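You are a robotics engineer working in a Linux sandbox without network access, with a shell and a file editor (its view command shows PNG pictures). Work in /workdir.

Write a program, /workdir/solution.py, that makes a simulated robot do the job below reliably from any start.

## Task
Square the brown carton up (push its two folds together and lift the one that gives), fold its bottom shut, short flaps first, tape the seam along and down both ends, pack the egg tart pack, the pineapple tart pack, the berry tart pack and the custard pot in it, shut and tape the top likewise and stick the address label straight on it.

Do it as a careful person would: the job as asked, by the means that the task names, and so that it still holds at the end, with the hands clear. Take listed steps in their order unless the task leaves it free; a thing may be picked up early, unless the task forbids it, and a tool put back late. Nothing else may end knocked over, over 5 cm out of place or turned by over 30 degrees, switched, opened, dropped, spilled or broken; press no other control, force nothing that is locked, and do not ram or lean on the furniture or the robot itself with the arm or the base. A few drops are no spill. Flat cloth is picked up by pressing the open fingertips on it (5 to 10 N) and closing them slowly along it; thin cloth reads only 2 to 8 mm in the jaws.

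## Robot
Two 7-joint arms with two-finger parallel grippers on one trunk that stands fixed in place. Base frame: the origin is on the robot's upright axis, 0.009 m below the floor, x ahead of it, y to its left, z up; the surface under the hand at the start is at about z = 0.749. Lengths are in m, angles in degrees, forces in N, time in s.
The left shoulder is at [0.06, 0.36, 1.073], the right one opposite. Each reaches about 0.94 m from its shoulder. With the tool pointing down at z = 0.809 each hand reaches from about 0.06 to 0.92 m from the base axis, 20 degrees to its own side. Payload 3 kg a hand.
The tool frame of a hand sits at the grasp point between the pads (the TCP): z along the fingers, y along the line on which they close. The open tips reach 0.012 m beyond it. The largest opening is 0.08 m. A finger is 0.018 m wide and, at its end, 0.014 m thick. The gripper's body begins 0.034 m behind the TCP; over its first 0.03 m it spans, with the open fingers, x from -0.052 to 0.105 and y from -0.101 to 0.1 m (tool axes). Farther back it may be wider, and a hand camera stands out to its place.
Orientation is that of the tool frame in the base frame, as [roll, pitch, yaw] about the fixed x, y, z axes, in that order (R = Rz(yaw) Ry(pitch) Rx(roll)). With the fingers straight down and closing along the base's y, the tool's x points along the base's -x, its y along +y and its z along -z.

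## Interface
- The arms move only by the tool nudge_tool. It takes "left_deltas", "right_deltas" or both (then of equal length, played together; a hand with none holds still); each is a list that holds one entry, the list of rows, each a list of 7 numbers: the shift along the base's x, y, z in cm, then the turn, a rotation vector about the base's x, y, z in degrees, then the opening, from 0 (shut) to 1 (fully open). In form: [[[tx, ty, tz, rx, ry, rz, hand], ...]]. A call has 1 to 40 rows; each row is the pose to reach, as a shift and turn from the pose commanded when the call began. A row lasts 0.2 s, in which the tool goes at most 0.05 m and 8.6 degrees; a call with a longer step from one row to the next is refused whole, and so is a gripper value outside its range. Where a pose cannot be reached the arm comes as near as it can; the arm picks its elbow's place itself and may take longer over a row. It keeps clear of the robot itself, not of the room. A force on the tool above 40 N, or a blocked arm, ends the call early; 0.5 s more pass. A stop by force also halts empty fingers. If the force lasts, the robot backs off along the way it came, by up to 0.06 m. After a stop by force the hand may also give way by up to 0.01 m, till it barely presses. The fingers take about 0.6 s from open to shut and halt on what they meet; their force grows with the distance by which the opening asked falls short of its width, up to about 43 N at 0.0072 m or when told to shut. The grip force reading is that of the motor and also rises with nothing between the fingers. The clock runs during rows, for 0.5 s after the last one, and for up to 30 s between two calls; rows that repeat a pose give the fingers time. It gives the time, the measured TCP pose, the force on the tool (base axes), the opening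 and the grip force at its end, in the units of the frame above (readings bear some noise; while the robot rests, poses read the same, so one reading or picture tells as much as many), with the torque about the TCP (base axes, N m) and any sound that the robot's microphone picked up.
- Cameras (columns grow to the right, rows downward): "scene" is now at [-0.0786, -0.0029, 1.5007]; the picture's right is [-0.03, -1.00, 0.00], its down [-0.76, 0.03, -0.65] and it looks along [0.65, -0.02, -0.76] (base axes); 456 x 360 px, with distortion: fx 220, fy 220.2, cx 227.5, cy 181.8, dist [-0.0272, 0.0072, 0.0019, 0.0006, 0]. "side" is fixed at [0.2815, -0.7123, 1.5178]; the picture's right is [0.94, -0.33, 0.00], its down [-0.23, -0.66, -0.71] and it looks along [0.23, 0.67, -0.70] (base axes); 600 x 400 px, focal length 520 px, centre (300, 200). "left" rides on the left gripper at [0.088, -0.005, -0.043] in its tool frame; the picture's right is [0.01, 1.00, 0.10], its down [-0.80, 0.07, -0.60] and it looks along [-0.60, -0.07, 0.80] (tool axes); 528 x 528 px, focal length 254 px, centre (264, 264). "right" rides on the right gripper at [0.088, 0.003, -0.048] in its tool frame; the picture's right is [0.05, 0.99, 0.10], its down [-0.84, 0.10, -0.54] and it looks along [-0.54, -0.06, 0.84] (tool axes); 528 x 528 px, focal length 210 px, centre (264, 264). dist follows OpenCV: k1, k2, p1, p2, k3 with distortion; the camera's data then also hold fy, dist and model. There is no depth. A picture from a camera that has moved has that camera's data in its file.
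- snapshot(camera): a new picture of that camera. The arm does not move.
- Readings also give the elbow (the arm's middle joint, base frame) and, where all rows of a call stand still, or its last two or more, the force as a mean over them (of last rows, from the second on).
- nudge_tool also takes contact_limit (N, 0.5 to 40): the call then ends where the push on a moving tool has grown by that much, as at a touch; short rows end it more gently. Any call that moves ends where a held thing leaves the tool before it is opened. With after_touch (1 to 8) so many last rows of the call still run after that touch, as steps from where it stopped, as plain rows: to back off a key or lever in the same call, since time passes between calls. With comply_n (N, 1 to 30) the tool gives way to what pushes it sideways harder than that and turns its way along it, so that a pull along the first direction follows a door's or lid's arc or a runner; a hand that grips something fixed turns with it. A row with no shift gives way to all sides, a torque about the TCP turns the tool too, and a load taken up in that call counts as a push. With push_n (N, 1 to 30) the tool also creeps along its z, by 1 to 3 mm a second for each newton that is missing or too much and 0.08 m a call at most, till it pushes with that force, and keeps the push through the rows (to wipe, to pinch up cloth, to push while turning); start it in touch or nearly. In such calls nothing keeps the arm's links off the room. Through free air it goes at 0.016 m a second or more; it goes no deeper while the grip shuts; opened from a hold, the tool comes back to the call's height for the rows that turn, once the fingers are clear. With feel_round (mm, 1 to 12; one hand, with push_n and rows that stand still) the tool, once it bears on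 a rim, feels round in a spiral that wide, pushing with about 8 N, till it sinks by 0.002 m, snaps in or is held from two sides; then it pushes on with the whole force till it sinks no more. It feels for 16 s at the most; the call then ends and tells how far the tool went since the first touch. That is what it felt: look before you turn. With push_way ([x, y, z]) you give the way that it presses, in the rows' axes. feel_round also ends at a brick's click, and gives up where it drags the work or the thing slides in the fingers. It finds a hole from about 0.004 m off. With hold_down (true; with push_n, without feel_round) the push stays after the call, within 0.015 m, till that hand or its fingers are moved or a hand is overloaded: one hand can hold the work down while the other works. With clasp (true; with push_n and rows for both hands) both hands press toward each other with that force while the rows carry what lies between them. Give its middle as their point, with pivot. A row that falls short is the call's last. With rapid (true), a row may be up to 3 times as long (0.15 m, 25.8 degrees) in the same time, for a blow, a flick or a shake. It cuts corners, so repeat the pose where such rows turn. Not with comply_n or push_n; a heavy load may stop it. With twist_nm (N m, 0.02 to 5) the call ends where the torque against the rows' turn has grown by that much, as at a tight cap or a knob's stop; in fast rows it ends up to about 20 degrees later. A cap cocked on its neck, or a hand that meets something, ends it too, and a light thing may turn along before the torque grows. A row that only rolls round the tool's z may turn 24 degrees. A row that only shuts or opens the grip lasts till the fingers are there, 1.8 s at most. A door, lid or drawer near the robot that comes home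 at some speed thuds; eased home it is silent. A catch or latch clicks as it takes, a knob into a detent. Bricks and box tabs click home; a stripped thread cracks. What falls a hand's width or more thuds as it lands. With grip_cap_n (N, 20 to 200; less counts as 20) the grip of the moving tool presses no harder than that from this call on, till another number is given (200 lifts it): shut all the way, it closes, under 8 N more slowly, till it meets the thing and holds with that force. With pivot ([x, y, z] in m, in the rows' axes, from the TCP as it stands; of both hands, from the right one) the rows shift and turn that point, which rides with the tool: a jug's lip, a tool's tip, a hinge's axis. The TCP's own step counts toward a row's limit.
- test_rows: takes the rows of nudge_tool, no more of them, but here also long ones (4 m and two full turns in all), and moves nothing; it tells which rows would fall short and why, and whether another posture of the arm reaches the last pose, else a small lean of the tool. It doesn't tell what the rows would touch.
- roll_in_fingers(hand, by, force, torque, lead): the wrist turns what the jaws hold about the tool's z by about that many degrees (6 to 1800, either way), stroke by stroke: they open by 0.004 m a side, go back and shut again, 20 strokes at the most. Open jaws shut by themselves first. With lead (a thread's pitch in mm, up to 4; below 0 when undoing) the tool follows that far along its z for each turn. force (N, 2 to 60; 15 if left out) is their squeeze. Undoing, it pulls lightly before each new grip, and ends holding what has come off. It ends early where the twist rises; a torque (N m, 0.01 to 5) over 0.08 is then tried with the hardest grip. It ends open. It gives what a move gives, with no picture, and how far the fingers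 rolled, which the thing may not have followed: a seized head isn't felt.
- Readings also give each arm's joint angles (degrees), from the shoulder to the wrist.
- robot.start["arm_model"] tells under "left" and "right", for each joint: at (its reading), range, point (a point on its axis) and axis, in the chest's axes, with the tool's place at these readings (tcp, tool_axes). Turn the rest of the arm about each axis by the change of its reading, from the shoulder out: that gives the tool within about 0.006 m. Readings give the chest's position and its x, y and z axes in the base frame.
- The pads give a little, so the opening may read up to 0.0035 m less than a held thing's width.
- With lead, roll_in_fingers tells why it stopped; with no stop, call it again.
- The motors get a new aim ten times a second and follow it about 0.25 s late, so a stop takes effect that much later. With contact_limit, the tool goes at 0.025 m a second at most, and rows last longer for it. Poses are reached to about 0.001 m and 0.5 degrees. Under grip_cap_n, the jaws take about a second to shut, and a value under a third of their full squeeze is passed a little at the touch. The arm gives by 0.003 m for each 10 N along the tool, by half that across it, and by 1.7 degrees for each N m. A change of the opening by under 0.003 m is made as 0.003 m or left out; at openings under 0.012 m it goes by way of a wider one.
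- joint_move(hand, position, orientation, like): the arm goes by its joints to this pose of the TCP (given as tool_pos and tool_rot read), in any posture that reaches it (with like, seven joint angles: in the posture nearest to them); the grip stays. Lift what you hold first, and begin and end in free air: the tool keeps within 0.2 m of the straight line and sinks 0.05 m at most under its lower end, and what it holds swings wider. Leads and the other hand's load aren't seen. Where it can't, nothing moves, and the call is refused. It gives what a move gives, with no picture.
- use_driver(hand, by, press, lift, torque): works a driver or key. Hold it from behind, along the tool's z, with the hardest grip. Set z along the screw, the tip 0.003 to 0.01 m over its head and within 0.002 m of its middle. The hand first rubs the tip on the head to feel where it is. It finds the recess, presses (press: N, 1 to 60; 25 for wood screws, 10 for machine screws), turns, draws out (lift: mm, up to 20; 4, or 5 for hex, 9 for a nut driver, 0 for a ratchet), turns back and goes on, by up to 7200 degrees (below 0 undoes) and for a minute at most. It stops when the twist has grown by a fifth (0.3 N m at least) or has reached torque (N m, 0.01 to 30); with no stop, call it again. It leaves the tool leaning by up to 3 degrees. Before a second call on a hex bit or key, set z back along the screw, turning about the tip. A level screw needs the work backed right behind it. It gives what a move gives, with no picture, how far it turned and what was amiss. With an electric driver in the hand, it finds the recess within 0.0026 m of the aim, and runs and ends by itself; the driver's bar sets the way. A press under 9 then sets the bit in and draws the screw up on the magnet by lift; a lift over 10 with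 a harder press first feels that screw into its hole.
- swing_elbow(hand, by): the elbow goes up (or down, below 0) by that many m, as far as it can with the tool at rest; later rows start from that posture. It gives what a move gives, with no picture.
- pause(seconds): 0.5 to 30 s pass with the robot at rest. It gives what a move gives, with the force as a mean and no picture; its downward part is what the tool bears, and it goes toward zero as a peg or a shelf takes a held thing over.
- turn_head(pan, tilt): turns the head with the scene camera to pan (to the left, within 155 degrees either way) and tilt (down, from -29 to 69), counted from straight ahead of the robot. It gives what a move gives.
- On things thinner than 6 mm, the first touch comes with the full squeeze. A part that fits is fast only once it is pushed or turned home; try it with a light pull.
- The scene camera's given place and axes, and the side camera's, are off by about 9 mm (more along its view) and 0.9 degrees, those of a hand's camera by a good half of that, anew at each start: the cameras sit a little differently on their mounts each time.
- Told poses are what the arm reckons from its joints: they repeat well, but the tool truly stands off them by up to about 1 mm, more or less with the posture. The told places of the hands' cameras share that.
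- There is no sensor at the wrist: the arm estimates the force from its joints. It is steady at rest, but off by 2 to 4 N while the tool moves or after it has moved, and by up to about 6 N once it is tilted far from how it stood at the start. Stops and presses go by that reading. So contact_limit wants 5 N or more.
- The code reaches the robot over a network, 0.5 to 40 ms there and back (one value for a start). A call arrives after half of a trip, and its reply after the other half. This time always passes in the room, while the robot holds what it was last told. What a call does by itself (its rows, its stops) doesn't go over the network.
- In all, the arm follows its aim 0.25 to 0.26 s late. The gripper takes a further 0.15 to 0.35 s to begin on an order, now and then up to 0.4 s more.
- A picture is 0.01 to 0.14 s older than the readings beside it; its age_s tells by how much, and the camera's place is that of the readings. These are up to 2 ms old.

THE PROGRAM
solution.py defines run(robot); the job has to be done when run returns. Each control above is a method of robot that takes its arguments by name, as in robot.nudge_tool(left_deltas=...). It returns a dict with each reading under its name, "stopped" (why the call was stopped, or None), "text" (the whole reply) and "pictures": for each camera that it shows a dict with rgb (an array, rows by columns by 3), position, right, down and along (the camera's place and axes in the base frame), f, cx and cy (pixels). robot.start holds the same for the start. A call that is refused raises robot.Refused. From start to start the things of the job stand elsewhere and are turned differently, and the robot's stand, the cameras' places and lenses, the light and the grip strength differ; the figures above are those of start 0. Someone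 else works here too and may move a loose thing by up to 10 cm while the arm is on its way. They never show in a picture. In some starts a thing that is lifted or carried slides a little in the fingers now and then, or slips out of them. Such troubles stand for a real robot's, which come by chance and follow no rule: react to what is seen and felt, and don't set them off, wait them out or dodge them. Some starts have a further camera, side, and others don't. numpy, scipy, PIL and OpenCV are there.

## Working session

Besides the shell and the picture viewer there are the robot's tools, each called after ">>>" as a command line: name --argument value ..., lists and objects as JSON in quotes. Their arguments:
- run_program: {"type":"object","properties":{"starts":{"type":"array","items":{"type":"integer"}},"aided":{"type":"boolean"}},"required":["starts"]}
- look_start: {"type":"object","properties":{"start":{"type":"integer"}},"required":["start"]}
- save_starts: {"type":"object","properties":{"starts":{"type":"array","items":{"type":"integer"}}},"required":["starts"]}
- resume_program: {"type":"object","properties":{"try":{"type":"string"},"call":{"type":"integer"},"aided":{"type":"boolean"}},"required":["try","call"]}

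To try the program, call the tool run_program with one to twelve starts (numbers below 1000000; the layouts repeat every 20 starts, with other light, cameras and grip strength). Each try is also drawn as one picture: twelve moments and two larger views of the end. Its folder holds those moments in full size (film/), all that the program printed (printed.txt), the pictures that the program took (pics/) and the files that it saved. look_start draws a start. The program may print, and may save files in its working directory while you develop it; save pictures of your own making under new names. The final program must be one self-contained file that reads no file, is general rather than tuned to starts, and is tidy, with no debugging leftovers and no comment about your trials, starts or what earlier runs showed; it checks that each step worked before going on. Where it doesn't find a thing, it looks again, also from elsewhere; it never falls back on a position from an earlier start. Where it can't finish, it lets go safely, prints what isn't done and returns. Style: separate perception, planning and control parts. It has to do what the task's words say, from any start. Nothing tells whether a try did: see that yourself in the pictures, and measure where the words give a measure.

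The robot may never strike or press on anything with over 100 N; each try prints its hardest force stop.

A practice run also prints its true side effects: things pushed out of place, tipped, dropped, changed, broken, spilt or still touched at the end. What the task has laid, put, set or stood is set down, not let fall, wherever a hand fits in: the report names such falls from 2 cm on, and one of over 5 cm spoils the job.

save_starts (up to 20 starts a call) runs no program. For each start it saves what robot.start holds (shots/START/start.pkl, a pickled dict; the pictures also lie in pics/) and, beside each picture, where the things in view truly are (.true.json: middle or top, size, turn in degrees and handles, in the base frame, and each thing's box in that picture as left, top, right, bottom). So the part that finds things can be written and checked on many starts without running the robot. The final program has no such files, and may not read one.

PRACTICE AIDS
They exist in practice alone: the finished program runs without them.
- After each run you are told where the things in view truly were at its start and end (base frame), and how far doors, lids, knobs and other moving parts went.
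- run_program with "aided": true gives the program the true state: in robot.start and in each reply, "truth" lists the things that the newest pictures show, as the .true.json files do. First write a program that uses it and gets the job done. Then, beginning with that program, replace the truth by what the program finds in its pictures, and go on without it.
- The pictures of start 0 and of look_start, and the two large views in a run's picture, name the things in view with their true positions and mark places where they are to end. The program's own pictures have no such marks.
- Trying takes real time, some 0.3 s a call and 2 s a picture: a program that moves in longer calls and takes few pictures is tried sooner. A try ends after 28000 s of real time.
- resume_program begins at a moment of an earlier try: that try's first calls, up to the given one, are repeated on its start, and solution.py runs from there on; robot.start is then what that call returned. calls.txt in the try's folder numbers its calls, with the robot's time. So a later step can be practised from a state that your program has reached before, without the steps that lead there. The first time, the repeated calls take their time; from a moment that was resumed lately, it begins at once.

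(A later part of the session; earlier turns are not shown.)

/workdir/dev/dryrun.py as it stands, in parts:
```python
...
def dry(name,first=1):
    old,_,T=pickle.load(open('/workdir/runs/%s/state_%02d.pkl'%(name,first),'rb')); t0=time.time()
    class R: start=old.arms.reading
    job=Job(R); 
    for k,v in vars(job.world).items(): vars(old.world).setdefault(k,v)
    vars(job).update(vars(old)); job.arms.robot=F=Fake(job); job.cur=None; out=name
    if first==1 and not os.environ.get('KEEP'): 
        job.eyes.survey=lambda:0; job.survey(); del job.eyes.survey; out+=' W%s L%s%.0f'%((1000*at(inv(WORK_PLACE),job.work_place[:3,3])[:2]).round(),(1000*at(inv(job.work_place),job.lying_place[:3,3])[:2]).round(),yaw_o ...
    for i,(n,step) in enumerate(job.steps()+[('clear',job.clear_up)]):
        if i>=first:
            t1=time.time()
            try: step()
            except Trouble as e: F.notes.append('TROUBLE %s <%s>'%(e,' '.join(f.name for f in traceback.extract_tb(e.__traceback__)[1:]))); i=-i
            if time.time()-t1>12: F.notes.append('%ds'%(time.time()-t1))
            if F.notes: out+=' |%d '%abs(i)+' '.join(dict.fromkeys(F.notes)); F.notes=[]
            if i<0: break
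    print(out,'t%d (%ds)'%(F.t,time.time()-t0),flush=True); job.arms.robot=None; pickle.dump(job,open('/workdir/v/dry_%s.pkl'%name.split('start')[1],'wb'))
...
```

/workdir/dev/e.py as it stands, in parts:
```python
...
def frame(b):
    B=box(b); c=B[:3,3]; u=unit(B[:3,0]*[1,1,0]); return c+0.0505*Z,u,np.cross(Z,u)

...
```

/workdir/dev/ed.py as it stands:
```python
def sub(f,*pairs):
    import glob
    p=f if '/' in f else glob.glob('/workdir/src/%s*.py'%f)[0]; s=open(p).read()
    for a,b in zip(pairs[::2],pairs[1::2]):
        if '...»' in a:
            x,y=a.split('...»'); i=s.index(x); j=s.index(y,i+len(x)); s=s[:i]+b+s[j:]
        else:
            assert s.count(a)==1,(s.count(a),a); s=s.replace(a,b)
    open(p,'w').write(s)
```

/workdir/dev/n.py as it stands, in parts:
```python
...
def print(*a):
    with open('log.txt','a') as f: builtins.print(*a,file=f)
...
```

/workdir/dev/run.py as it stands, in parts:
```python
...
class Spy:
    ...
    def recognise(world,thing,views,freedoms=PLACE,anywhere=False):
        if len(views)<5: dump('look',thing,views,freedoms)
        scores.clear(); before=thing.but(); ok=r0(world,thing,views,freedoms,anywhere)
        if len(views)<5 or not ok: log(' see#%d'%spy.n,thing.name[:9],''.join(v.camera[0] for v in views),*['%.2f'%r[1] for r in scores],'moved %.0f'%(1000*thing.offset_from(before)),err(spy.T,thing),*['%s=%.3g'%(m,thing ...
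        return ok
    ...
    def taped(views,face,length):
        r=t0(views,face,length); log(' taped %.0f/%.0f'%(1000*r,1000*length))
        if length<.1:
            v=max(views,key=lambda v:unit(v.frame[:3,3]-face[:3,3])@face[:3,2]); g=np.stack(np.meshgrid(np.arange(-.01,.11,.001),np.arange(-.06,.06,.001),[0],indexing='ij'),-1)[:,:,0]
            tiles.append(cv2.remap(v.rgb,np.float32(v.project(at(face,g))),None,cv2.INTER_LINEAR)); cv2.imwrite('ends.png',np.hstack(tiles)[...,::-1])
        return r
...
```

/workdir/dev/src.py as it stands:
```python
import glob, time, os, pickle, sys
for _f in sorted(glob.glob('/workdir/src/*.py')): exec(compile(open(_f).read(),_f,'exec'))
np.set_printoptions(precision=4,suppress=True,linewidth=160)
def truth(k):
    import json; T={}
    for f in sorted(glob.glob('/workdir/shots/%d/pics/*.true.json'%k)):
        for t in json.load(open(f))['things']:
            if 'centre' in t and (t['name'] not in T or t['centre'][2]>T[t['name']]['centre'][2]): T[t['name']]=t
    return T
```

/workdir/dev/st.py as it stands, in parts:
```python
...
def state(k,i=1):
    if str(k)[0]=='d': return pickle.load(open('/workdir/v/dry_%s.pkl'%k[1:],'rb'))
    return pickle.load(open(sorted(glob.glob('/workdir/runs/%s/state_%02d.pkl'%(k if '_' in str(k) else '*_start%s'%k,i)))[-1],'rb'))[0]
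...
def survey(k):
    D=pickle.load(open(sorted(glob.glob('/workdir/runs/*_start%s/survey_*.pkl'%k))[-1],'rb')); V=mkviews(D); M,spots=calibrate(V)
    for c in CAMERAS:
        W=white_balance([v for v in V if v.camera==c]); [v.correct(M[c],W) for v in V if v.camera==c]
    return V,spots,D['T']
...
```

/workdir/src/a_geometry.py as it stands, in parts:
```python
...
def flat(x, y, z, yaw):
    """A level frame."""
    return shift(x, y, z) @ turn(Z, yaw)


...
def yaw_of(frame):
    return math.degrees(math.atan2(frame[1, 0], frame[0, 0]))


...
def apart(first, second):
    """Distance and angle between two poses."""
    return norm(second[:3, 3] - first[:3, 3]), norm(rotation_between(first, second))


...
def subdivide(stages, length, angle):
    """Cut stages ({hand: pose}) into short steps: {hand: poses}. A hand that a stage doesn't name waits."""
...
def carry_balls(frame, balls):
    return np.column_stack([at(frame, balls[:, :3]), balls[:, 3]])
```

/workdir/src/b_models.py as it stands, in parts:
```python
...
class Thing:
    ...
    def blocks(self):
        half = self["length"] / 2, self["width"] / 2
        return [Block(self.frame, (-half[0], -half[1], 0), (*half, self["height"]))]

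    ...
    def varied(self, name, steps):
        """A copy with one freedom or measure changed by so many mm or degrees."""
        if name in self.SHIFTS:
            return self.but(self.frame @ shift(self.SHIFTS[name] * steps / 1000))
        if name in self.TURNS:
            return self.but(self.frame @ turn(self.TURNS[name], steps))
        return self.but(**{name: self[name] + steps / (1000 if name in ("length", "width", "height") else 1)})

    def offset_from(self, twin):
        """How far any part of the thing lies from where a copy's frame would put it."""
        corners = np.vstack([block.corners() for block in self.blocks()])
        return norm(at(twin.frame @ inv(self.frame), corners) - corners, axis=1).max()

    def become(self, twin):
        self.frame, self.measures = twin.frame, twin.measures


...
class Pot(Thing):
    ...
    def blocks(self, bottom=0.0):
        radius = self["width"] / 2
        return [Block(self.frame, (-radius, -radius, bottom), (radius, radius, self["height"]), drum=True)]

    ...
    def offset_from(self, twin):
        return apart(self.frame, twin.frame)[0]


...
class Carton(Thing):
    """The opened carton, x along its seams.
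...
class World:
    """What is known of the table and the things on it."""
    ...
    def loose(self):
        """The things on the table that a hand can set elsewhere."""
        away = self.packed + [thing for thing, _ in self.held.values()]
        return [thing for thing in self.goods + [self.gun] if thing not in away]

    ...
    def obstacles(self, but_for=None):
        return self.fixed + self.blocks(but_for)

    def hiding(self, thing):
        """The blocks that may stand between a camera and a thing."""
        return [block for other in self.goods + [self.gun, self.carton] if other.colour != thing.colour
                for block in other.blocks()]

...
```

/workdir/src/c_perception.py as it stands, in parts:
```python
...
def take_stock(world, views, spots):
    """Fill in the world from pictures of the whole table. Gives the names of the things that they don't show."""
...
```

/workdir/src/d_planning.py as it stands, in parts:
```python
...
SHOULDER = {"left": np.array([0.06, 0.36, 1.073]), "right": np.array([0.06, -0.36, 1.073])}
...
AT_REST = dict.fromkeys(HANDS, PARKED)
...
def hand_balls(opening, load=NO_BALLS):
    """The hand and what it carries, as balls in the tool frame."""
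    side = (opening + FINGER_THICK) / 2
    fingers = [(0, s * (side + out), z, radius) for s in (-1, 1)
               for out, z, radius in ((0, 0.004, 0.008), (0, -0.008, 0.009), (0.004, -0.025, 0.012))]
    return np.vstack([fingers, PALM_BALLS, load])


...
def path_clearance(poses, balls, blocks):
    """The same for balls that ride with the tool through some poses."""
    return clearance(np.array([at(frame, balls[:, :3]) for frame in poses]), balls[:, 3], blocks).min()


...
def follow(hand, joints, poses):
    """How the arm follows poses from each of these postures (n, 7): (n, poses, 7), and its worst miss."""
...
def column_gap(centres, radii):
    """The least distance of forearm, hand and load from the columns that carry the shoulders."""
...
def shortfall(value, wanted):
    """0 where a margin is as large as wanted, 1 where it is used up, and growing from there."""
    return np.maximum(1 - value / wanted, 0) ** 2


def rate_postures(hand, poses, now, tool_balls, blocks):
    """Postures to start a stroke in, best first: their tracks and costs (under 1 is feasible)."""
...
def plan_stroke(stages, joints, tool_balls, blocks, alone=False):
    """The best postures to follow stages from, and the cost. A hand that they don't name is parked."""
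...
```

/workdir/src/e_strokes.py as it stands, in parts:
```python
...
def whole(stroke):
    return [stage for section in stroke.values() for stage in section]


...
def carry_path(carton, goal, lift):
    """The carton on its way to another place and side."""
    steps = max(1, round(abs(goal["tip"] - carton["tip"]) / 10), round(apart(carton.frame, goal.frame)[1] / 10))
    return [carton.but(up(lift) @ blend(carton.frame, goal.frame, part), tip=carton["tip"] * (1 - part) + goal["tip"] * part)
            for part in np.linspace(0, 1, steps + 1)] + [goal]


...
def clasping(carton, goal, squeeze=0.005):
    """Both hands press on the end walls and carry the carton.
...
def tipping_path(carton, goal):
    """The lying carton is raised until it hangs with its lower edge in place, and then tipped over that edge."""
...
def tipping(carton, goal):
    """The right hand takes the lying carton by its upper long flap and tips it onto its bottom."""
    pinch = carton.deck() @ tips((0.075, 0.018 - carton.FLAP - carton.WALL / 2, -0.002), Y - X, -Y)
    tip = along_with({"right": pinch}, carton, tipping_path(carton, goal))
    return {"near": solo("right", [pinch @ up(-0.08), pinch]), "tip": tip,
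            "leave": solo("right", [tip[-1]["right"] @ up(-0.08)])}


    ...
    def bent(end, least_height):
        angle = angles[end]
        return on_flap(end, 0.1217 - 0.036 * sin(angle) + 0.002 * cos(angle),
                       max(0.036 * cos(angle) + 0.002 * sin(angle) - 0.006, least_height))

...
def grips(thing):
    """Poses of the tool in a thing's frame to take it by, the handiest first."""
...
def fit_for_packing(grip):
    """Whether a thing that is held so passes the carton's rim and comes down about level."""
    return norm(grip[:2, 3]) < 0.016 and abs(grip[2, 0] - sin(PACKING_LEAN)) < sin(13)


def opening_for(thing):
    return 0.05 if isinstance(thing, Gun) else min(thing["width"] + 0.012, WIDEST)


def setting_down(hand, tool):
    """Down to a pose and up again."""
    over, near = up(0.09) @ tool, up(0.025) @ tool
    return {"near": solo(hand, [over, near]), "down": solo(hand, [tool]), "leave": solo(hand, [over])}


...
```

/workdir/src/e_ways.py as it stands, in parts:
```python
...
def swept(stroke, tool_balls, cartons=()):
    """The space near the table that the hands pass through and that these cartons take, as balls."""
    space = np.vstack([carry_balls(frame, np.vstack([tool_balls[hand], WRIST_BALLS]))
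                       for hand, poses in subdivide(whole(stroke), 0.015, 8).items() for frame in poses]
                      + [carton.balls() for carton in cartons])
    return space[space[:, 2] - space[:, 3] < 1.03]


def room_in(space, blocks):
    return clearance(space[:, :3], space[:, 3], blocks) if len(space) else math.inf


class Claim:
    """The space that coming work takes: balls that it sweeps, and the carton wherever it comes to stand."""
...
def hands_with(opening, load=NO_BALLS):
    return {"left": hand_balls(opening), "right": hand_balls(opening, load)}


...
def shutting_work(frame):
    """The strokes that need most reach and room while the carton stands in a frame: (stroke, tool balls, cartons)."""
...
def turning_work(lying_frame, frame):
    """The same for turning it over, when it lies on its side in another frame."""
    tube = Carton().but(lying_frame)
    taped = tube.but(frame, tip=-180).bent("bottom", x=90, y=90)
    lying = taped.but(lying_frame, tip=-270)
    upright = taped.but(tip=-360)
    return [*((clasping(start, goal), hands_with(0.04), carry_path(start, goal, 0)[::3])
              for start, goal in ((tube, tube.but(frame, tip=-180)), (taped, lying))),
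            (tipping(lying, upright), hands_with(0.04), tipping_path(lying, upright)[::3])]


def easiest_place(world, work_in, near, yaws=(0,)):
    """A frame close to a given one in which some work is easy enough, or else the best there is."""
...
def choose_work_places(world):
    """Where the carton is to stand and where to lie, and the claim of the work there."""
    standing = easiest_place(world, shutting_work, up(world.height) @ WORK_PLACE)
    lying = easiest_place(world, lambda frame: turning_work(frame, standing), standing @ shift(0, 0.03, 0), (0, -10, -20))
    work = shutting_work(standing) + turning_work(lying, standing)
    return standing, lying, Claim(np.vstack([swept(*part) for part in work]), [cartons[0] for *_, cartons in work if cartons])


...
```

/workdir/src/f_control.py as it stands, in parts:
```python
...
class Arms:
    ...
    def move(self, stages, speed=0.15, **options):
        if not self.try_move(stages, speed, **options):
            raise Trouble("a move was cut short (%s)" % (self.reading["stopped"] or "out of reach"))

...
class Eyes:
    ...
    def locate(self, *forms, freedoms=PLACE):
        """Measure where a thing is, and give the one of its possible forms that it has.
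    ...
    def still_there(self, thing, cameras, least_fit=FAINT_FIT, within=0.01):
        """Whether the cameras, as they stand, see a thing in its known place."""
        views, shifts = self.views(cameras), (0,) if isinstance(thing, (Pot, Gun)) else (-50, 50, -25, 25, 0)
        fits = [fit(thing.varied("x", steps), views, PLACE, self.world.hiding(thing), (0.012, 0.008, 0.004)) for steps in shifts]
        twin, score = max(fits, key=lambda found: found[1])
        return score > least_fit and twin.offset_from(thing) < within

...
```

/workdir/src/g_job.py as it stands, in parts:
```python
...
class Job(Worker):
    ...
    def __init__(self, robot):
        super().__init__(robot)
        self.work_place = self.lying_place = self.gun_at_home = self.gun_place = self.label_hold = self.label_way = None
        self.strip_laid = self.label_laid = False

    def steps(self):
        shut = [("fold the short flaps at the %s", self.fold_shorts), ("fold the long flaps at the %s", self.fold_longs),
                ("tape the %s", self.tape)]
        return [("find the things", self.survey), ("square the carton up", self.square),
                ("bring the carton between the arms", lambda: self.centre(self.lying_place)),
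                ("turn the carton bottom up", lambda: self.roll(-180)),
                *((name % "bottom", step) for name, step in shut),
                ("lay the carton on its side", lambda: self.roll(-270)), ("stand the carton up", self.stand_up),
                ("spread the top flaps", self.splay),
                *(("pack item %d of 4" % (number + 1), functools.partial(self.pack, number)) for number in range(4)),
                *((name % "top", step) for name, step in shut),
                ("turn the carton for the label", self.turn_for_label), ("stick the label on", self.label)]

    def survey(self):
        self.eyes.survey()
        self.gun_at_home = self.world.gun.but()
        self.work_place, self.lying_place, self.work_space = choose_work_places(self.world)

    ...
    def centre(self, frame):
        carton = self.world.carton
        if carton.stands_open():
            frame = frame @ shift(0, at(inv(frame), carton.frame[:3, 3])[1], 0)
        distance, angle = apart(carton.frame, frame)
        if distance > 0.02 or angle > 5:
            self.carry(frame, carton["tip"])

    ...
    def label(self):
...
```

```bash
cd /workdir/dev && python3 - <<'E'
from ed import sub
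sub('c_','''    common_size = {measure: np.median...»    for thing, level in zip(known_size''','''    width, length, height = np.median([(*sorted((pack["width"], pack["length"])), pack["height"]) for pack in packs], axis=0)
    for pack in packs:
        pack.become(pack.but(width=width, length=length, height=height))
        if not recognise(world, pack, views, anywhere=True):
            return [pack.name]
''','''def fits_best(''','''def is_in_place(world, thing, views, least_fit=FAINT_FIT, within=0.01):
    """Whether pictures show a thing where it is known to be."""
    shifts = (0,) if isinstance(thing, (Pot, Gun)) else (-50, 50, -25, 25, 0)
    fits = [fit(thing.varied("x", steps), views, PLACE, world.hiding(thing), (0.012, 0.008, 0.004)) for steps in shifts]
    twin, score = max(fits, key=lambda found: found[1])
    return score > least_fit and twin.offset_from(thing) < within


def fits_best(''')
sub('f_','''    def still_there(self...»    def sees_colour''','''    def still_there(self, thing, cameras, **tolerances):
        """Whether the cameras, as they stand, see a thing in its known place."""
        return is_in_place(self.world, thing, self.views(cameras), **tolerances)

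    def check_loose_things(self):
        views = self.views(CAMERAS)
        for thing in self.world.loose():
            if not is_in_place(self.world, thing, views, SURE_FIT, 0.004):
                self.locate(thing)

''','''    def withdraw(''','''    def feel_way(self, stages):
        """Go slowly through stages that are low enough to meet a thing that has been moved there."""
        self.move(stages, 0.025, settle=2, contact_limit=12)

    def withdraw(''')
sub('g_','''        self.in_doubt = []         # the loose things that have been handled and not been seen at rest since
''','','''        self.in_doubt = [thing]
        arms.move(stroke["near"], 0.12)
''','''        arms.feel_way(stroke["near"])
''','''                self.in_doubt = []
''','','''            for thing in self.in_doubt:
                if thing in world.loose():
                    self.eyes.locate(thing)
''','''            self.eyes.check_loose_things()
''','(thing is self.world.carton), 0.9 * GOOD_FIT)','(thing is self.world.carton), least_fit=0.9 * GOOD_FIT)',
'''                arms.move(stroke["near"], 0.1)
                arms.touch''','''                arms.feel_way(stroke["near"])
                arms.touch''','''        arms.move(stroke["near"][:-1])
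''','''        arms.feel_way(stroke["near"][:-1])
''','''        arms.move(stroke["near"], 0.08, settle=2)
''','''        arms.feel_way(stroke["near"])
''')
E
python3 - <<'E'
from st import *
V,spots,T=survey(39); W=World(); print(take_stock(W,V,spots)); print([(t.name[:3],round(yaw_of(t.frame))) for t in W.goods])
E
./dr 39 36 37 38; ./go 0 99 "" 3
```

```text
[]
[('egg', -87), ('pin', 69), ('ber', 89), ('cus', 6)]
078_start39 W[0. 0.] L[ 0. 30.]-64 |1 >pin >tap |6 >tap |13 TROUBLE no hand can get at the custard pot <pack put_in take take expect> t491 (21s)
078_start36 W[0. 0.] L[-30.  50.]-64 |1 >pin >ber >cus >tap 17s |6 >tap |16 >tap |18 >tap |19 >tap t880 (47s)
078_start37 W[0. 0.] L[ 0. 30.]-64 |1 >pin >ber >tap 15s |2 >cus |6 >tap |16 >tap |19 >tap t843 (39s)
078_start38 W[-15. -40.] L[-30. -30.]-64 |1 >egg >tap |2 TROUBLE no hand can get at the egg tart pack <<lambda> centre carry begin make_room take take expect> t103 (38s)
```

```bash
cd /workdir/dev && cat maps.py | head -20; cat > wg.py <<'E'
from st import *
def wg(k,i):
    J=state(k); W=J.world; t=(W.goods+[W.gun])[i]; print(k,t.name,t.frame[:3,3].round(3),round(yaw_of(t.frame)),'carton',W.carton.frame[:2,3].round(3),round(yaw_of(W.carton.frame)),list(W.held))
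    names=['side','feeder','clutter']; 
    for n,g in enumerate(grips(t)[:24]):
        wu=[up(h)@t.frame@g for h in (0,.015,.04,.09)]; B=hand_balls(opening_for(t),WRIST_BALLS)
        r={**{a:path_clearance(wu,B,[b]) for a,b in zip(names,W.fixed[1:])},**{o.name[:3]:path_clearance(wu,B,o.blocks()) for o in W.loose()+[W.carton] if o is not t}}
        m=min(r,key=r.get); s='%d%s %s%.0f'%(n,'*'*bool(fit_for_packing(g)),m,1000*r[m])
        if r[m]>0: s+=' '+' '.join('%.2f'%plan_stroke(whole(setting_down(h,t.frame@g)),AT_REST,hands_with(opening_for(t)),W.obstacles(),alone=True)[1] for h in HANDS)
        print(s,end=' | ')
    print()
if __name__=='__main__': wg(sys.argv[1],int(sys.argv[2]))
E
python3 wg.py d39 3; python3 wg.py d38 0; sed -n '/^def rate_postures/,/^def plan_stroke/p' ../src/d_planning.py
```

```text
"""maps.py [d]k ... : top maps of saved (k) or dry end (dk) states -> v/b.png"""
from ptest import *
M=[]
for a in sys.argv[1:]:
    job=pickle.load(open('/workdir/v/dry_%s.pkl'%a[1:],'rb')) if a[0]=='d' else pickle.load(open('/workdir/runs/%s.pkl'%a if '/' in a else sorted(glob.glob('/workdir/runs/*_start%s/state_01.pkl'%a))[-1],'rb'))[0]
    im=topmap(job.world,[Block(job.work_place,(-.124,-.084,0),(.124,.084,0))],300)[40:].copy(); cv2.putText(im,a,(3,15),0,.5,(0,0,0)); M.append(im)
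n=min(4,len(M)); M+=[M[0]*0]*(-len(M)%n); cv2.imwrite('/workdir/v/b.png',np.vstack([np.hstack(M[i:i+n]) for i in range(0,len(M),n)]))
d39 custard pot [ 0.867 -0.081  0.741] 6 carton [ 0.548 -0.078] -64 []
0* clutter69 inf inf | 1* car67 inf inf | 2* car38 inf inf | 3* clutter69 inf inf | 4* car53 inf inf | 5* clutter58 inf inf | 6* car48 inf inf | 7* car49 inf inf | 8* clutter48 inf inf | 9* clutter66 inf inf | 10* car43 inf inf | 11* car66 inf inf | 12* car37 inf inf | 13* car65 inf inf | 14* car43 inf inf | 15* clutter64 inf inf | 16 clutter37 inf inf | 17 clutter61 inf inf | 18 car46 inf inf | 19 car57 inf inf | 20 car31 inf inf | 21 car58 inf inf | 22 car39 inf inf | 23 clutter54 inf inf | 
d38 egg tart pack [0.31  0.02  0.747] -112 carton [ 0.499 -0.089] -96 []
0* car-16 | 1* car-16 | 2* car-15 | 3* car-22 | 4 car-15 | 5 car-26 | 6* car-16 | 7* car-18 | 8* car-15 | 9* car-25 | 10 car-15 | 11 car-28 | 12* car-16 | 13* car-16 | 14* car-15 | 15* car-20 | 16 car-15 | 17 car-24 | 18 car-16 | 19 car-22 | 20 car-15 | 21 car-28 | 22 car-15 | 23 car-28 | 
def rate_postures(hand, poses, now, tool_balls, blocks):
    """Postures to start a stroke in, best first: their tracks and costs (under 1 is feasible)."""
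    starts = postures(hand, poses[0])
    if len(starts) < 30:
        starts = postures(hand, poses[0], 0.7)
    if not len(starts):
        return np.zeros((0, len(poses), 7)), np.zeros(0)
    tracks, miss = follow(hand, starts, poses)
    margins = np.minimum(tracks - JOINT_LOW, JOINT_HIGH - tracks)
    margins[..., 3] = np.minimum(tracks[..., 3] - 35, 2 * (JOINT_HIGH[3] - tracks[..., 3]))
    centres, radii = body_balls(hand, tracks, tool_balls)
    links = clearance(centres[..., :ARM_LINKS, :], radii[:ARM_LINKS], blocks + ROBOT_BLOCKS).min(1)
    jerk = abs(np.diff(tracks, axis=1, prepend=tracks[:, :1])).max((1, 2))
    risks = (0.8 * shortfall(margins.min((1, 2)) - 4, 22), shortfall(links, 0.05), miss * 500, shortfall(45 - jerk, 25),
             shortfall(column_gap(centres, radii).min(1), 0.05))
    costs = norm(risks, axis=0) + 0.0005 * abs(tracks[..., 1:3]).max(1).sum(1) + 0.0003 * abs(starts - now).sum(1)
    order = np.argsort(costs)
    return tracks[order], costs[order]


def plan_stroke(stages, joints, tool_balls, blocks, alone=False):
```

```bash
cd /workdir/dev && grep -n "^def shortfall" -A4 ../src/d_planning.py && python3 - <<'E'
from ed import sub
sub('e_w','''        hands = [carry_balls(thing.frame @ grip, hand_balls(opening_for(thing), WRIST_BALLS))
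''','''        balls = hand_balls(opening_for(thing), WRIST_BALLS)
        hands = [np.vstack([carry_balls(up(height) @ thing.frame @ grip, balls) for height in (0, 0.07)])
''',''' + 0.3 * (cells[:, 0] > 0.82)
                 + sum(shortfall(norm((cells - shoulder)[:, :2], axis=1) - 0.3, 0.15) for shoulder in SHOULDER.values()))
''',''' + 0.3 * (cells[:, 0] > 0.82)
                 + shortfall(stretch - 0.3, 0.15) + shortfall(0.82 - stretch, 0.04))
''','''        costs = (norm(cells''','''        stretch = np.min([norm((cells - shoulder)[:, :2], axis=1) for shoulder in SHOULDER.values()], axis=0)
        costs = (norm(cells''')
sub('e_s','(PACKING_LEAN, 0, -6)','(PACKING_LEAN, 0, -6, 30)')
E
python3 - <<'E'
from st import *
W=state('d39').world; t=W.goods[3]
for x in (.78,.8,.82,.84,.86,.88,.9,.92):
    t.frame=flat(x,-.081,W.height,-26); c=[min(plan_stroke(whole(setting_down('right',t.frame@g)),AT_REST,hands_with(.06),W.fixed[:1],alone=True)[1] for g in grips(t)[i:i+8]) for i in (0,24)]
    print(x,round(np.hypot(x-.06,.279),3),np.round(c,2))
E
./dr 39 38
```

```text
149:def shortfall(value, wanted):
150-    """0 where a margin is as large as wanted, 1 where it is used up, and growing from there."""
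151-    return np.maximum(1 - value / wanted, 0) ** 2
152-
153-
0.78 0.772 [0.14 0.14]
0.8 0.791 [0.15 0.15]
0.82 0.81 [0.17 0.15]
0.84 0.828 [0.44 0.16]
0.86 0.847 [3.65 0.17]
0.88 0.866 [ inf 0.22]
0.9 0.885 [ inf 0.98]
0.92 0.904 [inf inf]
078_start39 W[0. 0.] L[ 0. 30.]-64 |1 >pin >tap |6 >tap |13 >cus |16 >tap |19 >tap t818 (36s)
078_start38 W[-15. -40.] L[-30. -30.]-64 |1 >egg >tap 13s |6 >tap |8 TROUBLE the work is out of the arms' reach <stand_up begin approach reach> t328 (50s)
```

```bash
cd /workdir/dev && python3 maps.py 38 d38 39 36 && cat > wp.py <<'E'
from st import *
W=state(sys.argv[1]).world; st=easiest_place(W, shutting_work, up(W.height) @ WORK_PLACE); obs=W.fixed+W.label.blocks()
for x,y,yaw in itertools.product((0,-.03),(.03,0,-.03),(0,-10,-20)):
    ly=st@flat(x,y,0,yaw); print(x,y,yaw,*['room%s cost%.2f'%([round(1000*room_in(swept(s,b,c),[o])) for o in W.fixed[2:]],plan_stroke(whole(s),AT_REST,b,obs)[1]) for s,b,c in turning_work(ly,st)])
E
python3 wp.py 38
```

```text
0 0.03 0 room[8, -11] cost0.25 room[-18, 8] cost0.37 room[134, 40] cost0.33
0 0.03 -10 room[8, -11] cost0.11 room[-17, 35] cost0.37 room[129, 40] cost1.07
0 0.03 -20 room[8, 1] cost0.11 room[18, 40] cost0.34 room[129, 40] cost3.02
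0 0 0 room[8, 2] cost0.32 room[-18, 29] cost0.38 room[135, 40] cost0.25
0 0 -10 room[8, 13] cost0.13 room[7, 40] cost0.37 room[133, 40] cost1.90
0 0 -20 room[8, 28] cost0.11 room[46, 40] cost0.34 room[135, 40] cost3.68
0 -0.03 0 room[8, 29] cost0.41 room[-6, 40] cost0.39 room[135, 40] cost0.50
0 -0.03 -10 room[8, 30] cost0.13 room[34, 40] cost0.44 room[135, 40] cost3.10
0 -0.03 -20 room[8, 30] cost0.13 room[72, 40] cost0.35 room[135, 40] cost3.60
-0.03 0.03 0 room[8, -11] cost0.31 room[-10, 4] cost0.37 room[135, 40] cost0.21
-0.03 0.03 -10 room[8, -1] cost0.11 room[-11, 28] cost0.37 room[135, 40] cost1.60
-0.03 0.03 -20 room[8, 14] cost0.13 room[31, 40] cost0.34 room[135, 40] cost14.07
-0.03 0 0 room[8, 15] cost0.33 room[-7, 25] cost0.37 room[135, 40] cost0.58
-0.03 0 -10 room[8, 26] cost0.26 room[13, 40] cost0.37 room[135, 40] cost2.59
-0.03 0 -20 room[8, 30] cost0.11 room[59, 40] cost0.34 room[135, 40] cost4.99
-0.03 -0.03 0 room[8, 30] cost0.44 room[1, 40] cost0.38 room[135, 40] cost1.03
-0.03 -0.03 -10 room[8, 30] cost0.27 room[42, 40] cost0.37 room[135, 40] cost2.28
-0.03 -0.03 -20 room[8, 30] cost0.16 room[72, 40] cost0.34 room[135, 40] cost5.40
```

View /workdir/v/b.png

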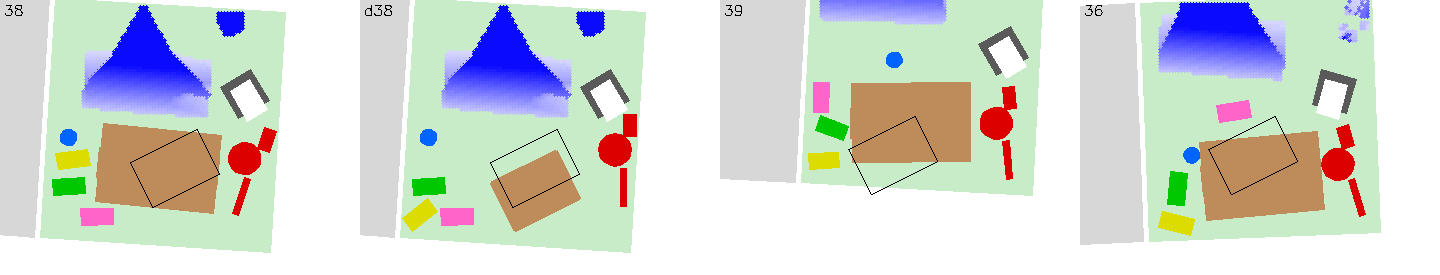

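```bash
cd /workdir/dev && python3 - <<'E'
from ed import sub
sub('e_w','''    lying = taped.but(lying_frame, tip=-270)...»def easiest_place''','''    return [(clasping(start, goal), hands_with(0.04), carry_path(start, goal, 0)[::3])
            for start, goal in ((tube, tube.but(frame, tip=-180)), (taped, taped.but(lying_frame, tip=-270)))]


def tipping_work(lying_frame, frame):
    lying = Carton().but(lying_frame, tip=-270).bent("bottom", x=90, y=90)
    upright = lying.but(frame, tip=-360)
    return [(tipping(lying, upright), hands_with(0.04), tipping_path(lying, upright)[::3]),
            (clasping(lying, lying), hands_with(0.06), [])]


''','''    """Where the carton is to stand and where to lie, and the claim of the work there."""''','''    """Where the carton is to stand, where to lie, from where to be tipped up, and the claim of the work there."""''',
'''    work = shutting_work(standing) + turning_work(lying, standing)
    return standing, lying, Claim(np.vstack([swept(*part) for part in work]), [cartons[0] for *_, cartons in work if cartons])
''','''    tipped = easiest_place(world, lambda frame: tipping_work(frame, standing), lying, (0, 10, 20))
    work = shutting_work(standing) + turning_work(lying, standing) + tipping_work(tipped, standing)
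    claim = Claim(np.vstack([swept(*part) for part in work]), [cartons[0] for *_, cartons in work if cartons])
    return standing, lying, tipped, claim
''','"""The same for turning it over, when it lies','"""The same for rolling it, when it lies')
sub('g_','''        self.work_place = self.lying_place = self.gun_at_home = self.gun_place = self.label_hold = self.label_way = None
''','''        self.work_place = self.lying_place = self.tipping_place = None
        self.gun_at_home = self.gun_place = self.label_hold = self.label_way = None
''','self.work_place, self.lying_place, self.work_space =','self.work_place, self.lying_place, self.tipping_place, self.work_space =',
'''        self.centre(self.lying_place)
        arms, carton = self.arms, self.world.carton
        goal = carton.but(self.work_place, tip=-360)''','''        self.centre(self.tipping_place)
        arms, carton = self.arms, self.world.carton
        goal = carton.but(self.work_place, tip=-360)''')
sub('./dryrun.py','yaw_of(job.lying_place))','yaw_of(job.lying_place))+" T%.0f,%.0f"%(1000*apart(job.tipping_place,job.lying_place)[0],yaw_of(job.tipping_place))')
E
./dr 38 39 36 37 25 34 20 24; ./go 0 99 "" 3
```

```text
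078_start39 W[0. 0.] L[ 0. 30.]-64 T0,-64 |1 >pin >tap |6 >tap |13 >cus |16 >tap |19 >tap t818 (36s)
078_start38 W[-15. -40.] L[-15.  30.]-84 T0,-64 |1 >egg >tap 13s |6 >tap |8 >tap |16 >tap |19 >tap t855 (59s)
078_start36 W[0. 0.] L[-30.  50.]-64 T0,-64 |1 >pin >ber >cus >tap 22s |6 >tap |7 >cus |16 >tap |18 >tap |19 >tap t900 (56s)
078_start37 W[0. 0.] L[ 0. 30.]-64 T0,-64 |1 >pin >ber >tap 18s |2 >cus |6 >tap |16 >tap |19 >tap t845 (44s)
078_start34 W[  0. -20.] L[ 0. 30.]-64 T0,-64 |1 >cus >tap |3 >tap |6 >tap |7 >tap |16 >tap |19 >tap t848 (38s)
078_start25 W[ 15. -40.] L[ 0. 30.]-74 T0,-74 |1 >egg >tap 12s |2 >tap |6 >tap |7 l-reach3,2@carry:move([carry], 0.1, tur |16 >tap |19 >tap t835 (61s)
070_start24 W[  0. -20.] L[ 0. 30.]-74 T0,-74 |1 >tap |2 >ber |3 >tap |6 >tap |7 >tap |8 >tap |16 >tap |19 >tap t902 (51s)
070_start20 W[  0. -60.] L[ 0. 30.]-74 T0,-64 |1 >egg >tap |2 >pin |3 >tap |6 >tap |7 l-reach0,-21@carry:move([carry], 0.1, tur l-reach0,-24@carry:touch(*[lower], limit= l-fixed1-13@carry:touch(*[lower], limit= l-reach0,-25@carry:move([leave], 0.08) l-fixed1-18@carry:move([leave], 0.08) |8 >tap |16 >tap |19 >tap t909 (72s)
```

```bash
cd /workdir/dev && sed -n '/^def follow/,/^def [a-z]*_balls/p' ../src/d_planning.py | head -30; grep -n "^JOINT" ../src/d_planning.py; cat > t7.py <<'E'
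from st import *
np.set_printoptions(linewidth=200,suppress=True)
for k in ('d20','d25'):
    J=state(k); W=J.world; c=Carton().but(J.work_place,tip=-180).bent('bottom',x=90,y=90); S=whole(clasping(c,c.but(J.lying_place,tip=-270)))
    g,cost=plan_stroke(S,AT_REST,hands_with(.04),W.fixed+c.blocks()); print(k,cost)
    for st in ((.04,10),(.02,5),(.005,2)):
        Q,m=follow('left',g['left'][None],subdivide(S,*st)['left']); Q=Q[0]; print(st,Q[0].round(),Q[-1].round(),'min|j6|',abs(Q[:,5]).min().round(),'min|j2|',abs(Q[:,1]).min().round(),'jerk',abs(np.diff(Q,axis=0)).max().round())
E
python3 t7.py
```

```text
def follow(hand, joints, poses):
    """How the arm follows poses from each of these postures (n, 7): (n, poses, 7), and its worst miss."""
    track, miss = [], np.zeros(len(joints))
    for target in poses:
        for _ in range(3):
            tcp, axes, points, hinges = forward(hand, joints)
            error = np.hstack([target[:3, 3] - tcp, 0.15 * np.cross(axes.transpose(0, 2, 1), target[:3, :3].T).sum(1)])
            jacobian = np.concatenate([np.cross(hinges, tcp[:, None] - points), 0.3 * hinges], 2)
            gain = np.linalg.solve(jacobian.transpose(0, 2, 1) @ jacobian + 1e-4 * np.eye(6), error[..., None])
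            joints = joints + np.degrees((jacobian @ gain)[..., 0])
        miss = np.maximum(miss, norm(error, axis=1))
        track.append(joints)
    return np.stack(track, 1), miss


def body_balls(hand, joints, tool_balls):
5:JOINT_LOW = np.array([-164, -99, -164, 6, -164, -33, -209.0])
6:JOINT_HIGH = np.array([164, 99, 164, 174, 164, 179, 119.0])
d20 0.5294410339859836
(0.04, 10) [-64.  36.  90. 161. 151.  50. -68.] [-66.  74.  83. 144.  79.  11.  59.] min|j6| 5.0 min|j2| 34.0 jerk 14.0
(0.02, 5) [-64.  36.  90. 161. 151.  50. -68.] [-66.  77.  83. 145.  76.   9.  61.] min|j6| 0.0 min|j2| 35.0 jerk 18.0
(0.005, 2) [-64.  36.  90. 161. 151.  50. -68.] [-64. 112.  90. 131. 112. -25.   8.] min|j6| 0.0 min|j2| 35.0 jerk 4.0
d25 0.46174037500389736
(0.04, 10) [-60.  34.  87. 157. 150.  49. -65.] [-63.  71.  82. 140.  78.  15.  62.] min|j6| 7.0 min|j2| 34.0 jerk 14.0
(0.02, 5) [-60.  34.  87. 157. 150.  49. -65.] [-63.  74.  82. 141.  75.  12.  64.] min|j6| 0.0 min|j2| 34.0 jerk 12.0
(0.005, 2) [-60.  34.  87. 157. 150.  49. -65.] [-60. 117.  94. 125. 108. -31.   8.] min|j6| 0.0 min|j2| 34.0 jerk 8.0
```

```bash
cd /workdir/dev && cat > t7.py <<'E'
from st import *
np.set_printoptions(linewidth=200,suppress=True)
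for k in ('d20','d25','d37','d38'):
    J=state(k); W=J.world; c=Carton().but(J.work_place,tip=-180).bent('bottom',x=90,y=90); S=whole(clasping(c,c.but(J.lying_place,tip=-270)))
    T,C=rate_postures('left',subdivide(S,.04,10)['left'],PARKED,hand_balls(.04),W.fixed+c.blocks()); print(k,round(yaw_of(J.lying_place)))
    for t,c in list(zip(T,C))[:12:2]:
        Q=follow('left',t[:1],subdivide(S,.01,2)['left'])[0][0]
        print('  %.2f'%c,t[0].round(),t[-1].round(),abs(t[:,5]).min().round(),'fine: dev',abs(Q[-1]-t[-1]).max().round(),abs(Q[:,5]).min().round())
E
python3 t7.py
```

```text
d20 -74
  0.53 [-64.  36.  90. 161. 151.  50. -68.] [-66.  74.  83. 144.  79.  11.  59.] 5.0 fine: dev 50.0 1.0
  0.57 [-64.  33.  92. 161. 152.  51. -65.] [-64.  64.  81. 144.  86.  20.  57.] 17.0 fine: dev 10.0 4.0
  0.74 [-64.  29.  93. 161. 152.  53. -62.] [-62.  55.  79. 144.  91.  29.  57.] 27.0 fine: dev 12.0 15.0
  0.81 [  8.  -6.  31. 164. 158.  66. -35.] [-10.  13.  25. 146. 109.  71.  64.] 62.0 fine: dev 1.0 62.0
  1.04 [ 47.  -5. -10. 164. 157.  65. -38.] [ 32.  12. -17. 146. 113.  79.  67.] 64.0 fine: dev 0.0 64.0
  1.49 [ 81.  -6. -44. 164. 156.  63. -41.] [ 65.  18. -49. 147. 118.  87.  70.] 63.0 fine: dev 2.0 63.0
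d25 -74
  0.46 [-60.  34.  87. 157. 150.  49. -65.] [-63.  71.  82. 140.  78.  15.  62.] 7.0 fine: dev 54.0 1.0
  0.50 [-60.  31.  88. 157. 150.  51. -62.] [-61.  64.  80. 140.  84.  22.  60.] 17.0 fine: dev 7.0 7.0
  0.59 [-60.  27.  89. 157. 150.  52. -59.] [-60.  57.  77. 140.  88.  28.  60.] 24.0 fine: dev 8.0 15.0
  0.63 [120. -27. -91. 157. 150.  52. -59.] [ 120.  -57. -103.  140.   88.   28.   60.] 24.0 fine: dev 8.0 15.0
  0.82 [120. -24. -90. 158. 150.  54. -56.] [ 122.  -50. -105.  140.   91.   33.   60.] 30.0 fine: dev 9.0 21.0
  1.54 [-60.  20.  91. 158. 151.  56. -53.] [-56.  46.  73. 140.  93.  38.  60.] 34.0 fine: dev 9.0 26.0
d37 -64
  0.31 [  1.   2.  27. 159. 147.  67. -35.] [-14.  15.  29. 146. 119.  67.  60.] 61.0 fine: dev 1.0 61.0
  0.34 [-61.  29.  83. 156. 142.  51. -56.] [-65.  66.  79. 141. 105.  20.  39.] 20.0 fine: dev 10.0 11.0
  0.39 [-60.  25.  83. 156. 142.  53. -53.] [-63.  58.  77. 141. 106.  26.  42.] 26.0 fine: dev 10.0 18.0
  0.43 [-59.  21.  82. 156. 142.  56. -50.] [-61.  51.  75. 142. 107.  33.  45.] 32.0 fine: dev 11.0 23.0
  0.56 [121. -21. -98. 156. 142.  56. -50.] [ 119.  -51. -105.  142.  107.   33.   45.] 32.0 fine: dev 11.0 23.0
  0.70 [118. -36. -97. 155. 141.  47. -62.] [113. -85. -97. 138. 106.   3.  27.] 3.0 fine: dev 11.0 0.0
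d38 -84
  0.34 [-68.  39.  89. 161. 146.  47. -68.] [-63.  52.  72. 138.  64.  41.  78.] 15.0 fine: dev 2.0 8.0
  0.36 [112. -39. -91. 161. 146.  47. -68.] [ 117.  -52. -108.  138.   64.   41.   78.] 15.0 fine: dev 2.0 8.0
  0.39 [-68.  42.  88. 160. 146.  45. -71.] [-64.  55.  73. 138.  61.  38.  80.] 5.0 fine: dev 1.0 1.0
  0.44 [-68.  32.  92. 161. 146.  50. -62.] [-59.  44.  68. 137.  70.  48.  75.] 31.0 fine: dev 4.0 23.0
  0.53 [-12.  -7.  47. 165. 153.  69. -32.] [-31.  24.  39. 136.  86.  70.  71.] 62.0 fine: dev 3.0 63.0
  0.71 [-69.  29.  93. 162. 147.  52. -59.] [-56.  40.  65. 137.  74.  52.  74.] 38.0 fine: dev 5.0 29.0
```

```bash
cd /workdir/dev && python3 - <<'E'
from ed import sub
sub('d_','''             shortfall(column_gap(centres, radii).min(1), 0.05))''','''             shortfall(column_gap(centres, radii).min(1), 0.05), 0.6 * shortfall(abs(tracks[..., 5]).min(1), 40))''')
E
./dr 38 39 36 37 25 34 20 24 21 22 23 26; ./go 0 99 "" 3
```

```text
078_start39 W[0. 0.] L[ 0. 30.]-64 T0,-64 |1 >pin >tap |6 >tap |13 >cus |16 >tap |19 >tap t832 (43s)
078_start38 W[-15. -40.] L[-15.  30.]-84 T0,-64 |1 >egg >tap 12s |6 >tap |8 >tap |16 >tap |19 >tap t871 (59s)
078_start36 W[0. 0.] L[-30.  50.]-64 T0,-64 |1 >pin >ber >cus >tap 23s |6 >tap |16 >tap |19 >tap t840 (63s)
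078_start37 W[0. 0.] L[ 0. 30.]-64 T0,-64 |1 >pin >ber >tap 19s |2 >cus |6 >tap |16 >tap |19 >tap t853 (62s)
078_start34 W[0. 0.] L[ 0. 30.]-64 T0,-64 |1 >cus >tap |3 >tap |6 >tap |7 >tap |16 >tap |19 >tap t850 (48s)
078_start25 W[ 15. -40.] L[ 0. 30.]-74 T0,-74 |1 >egg >tap 12s |2 >tap |6 >tap |16 >tap |19 >tap t859 (63s)
070_start24 W[ 15. -20.] L[ 0. 30.]-74 T0,-74 |1 >tap |2 >ber |3 >tap |6 >tap |7 >tap |16 >tap |19 >tap t872 (55s)
070_start20 W[  0. -60.] L[ 0. 30.]-84 T25,-74 |1 >egg >tap 12s |2 >pin |6 >tap |16 >tap |19 >tap t880 (72s)
069_start21 W[0. 0.] L[ 0. 10.]-64 T0,-64 |1 >tap |6 >tap |16 >tap |19 >tap t793 (43s)
069_start22 W[0. 0.] L[ 0. 30.]-64 T0,-64 |1 >tap |2 >cus |6 >tap |16 >tap |19 >tap t848 (49s)
069_start23 W[0. 0.] L[ 0. 30.]-64 T0,-64 |1 >cus |3 >tap |6 >tap |16 >tap |19 >tap t798 (43s)
071_start26 W[ 15. -20.] L[ 0. 30.]-64 T0,-64 |1 >egg >cus >tap 15s |2 >ber |6 >tap |16 >tap |18 >tap |19 >tap t892 (64s)
```

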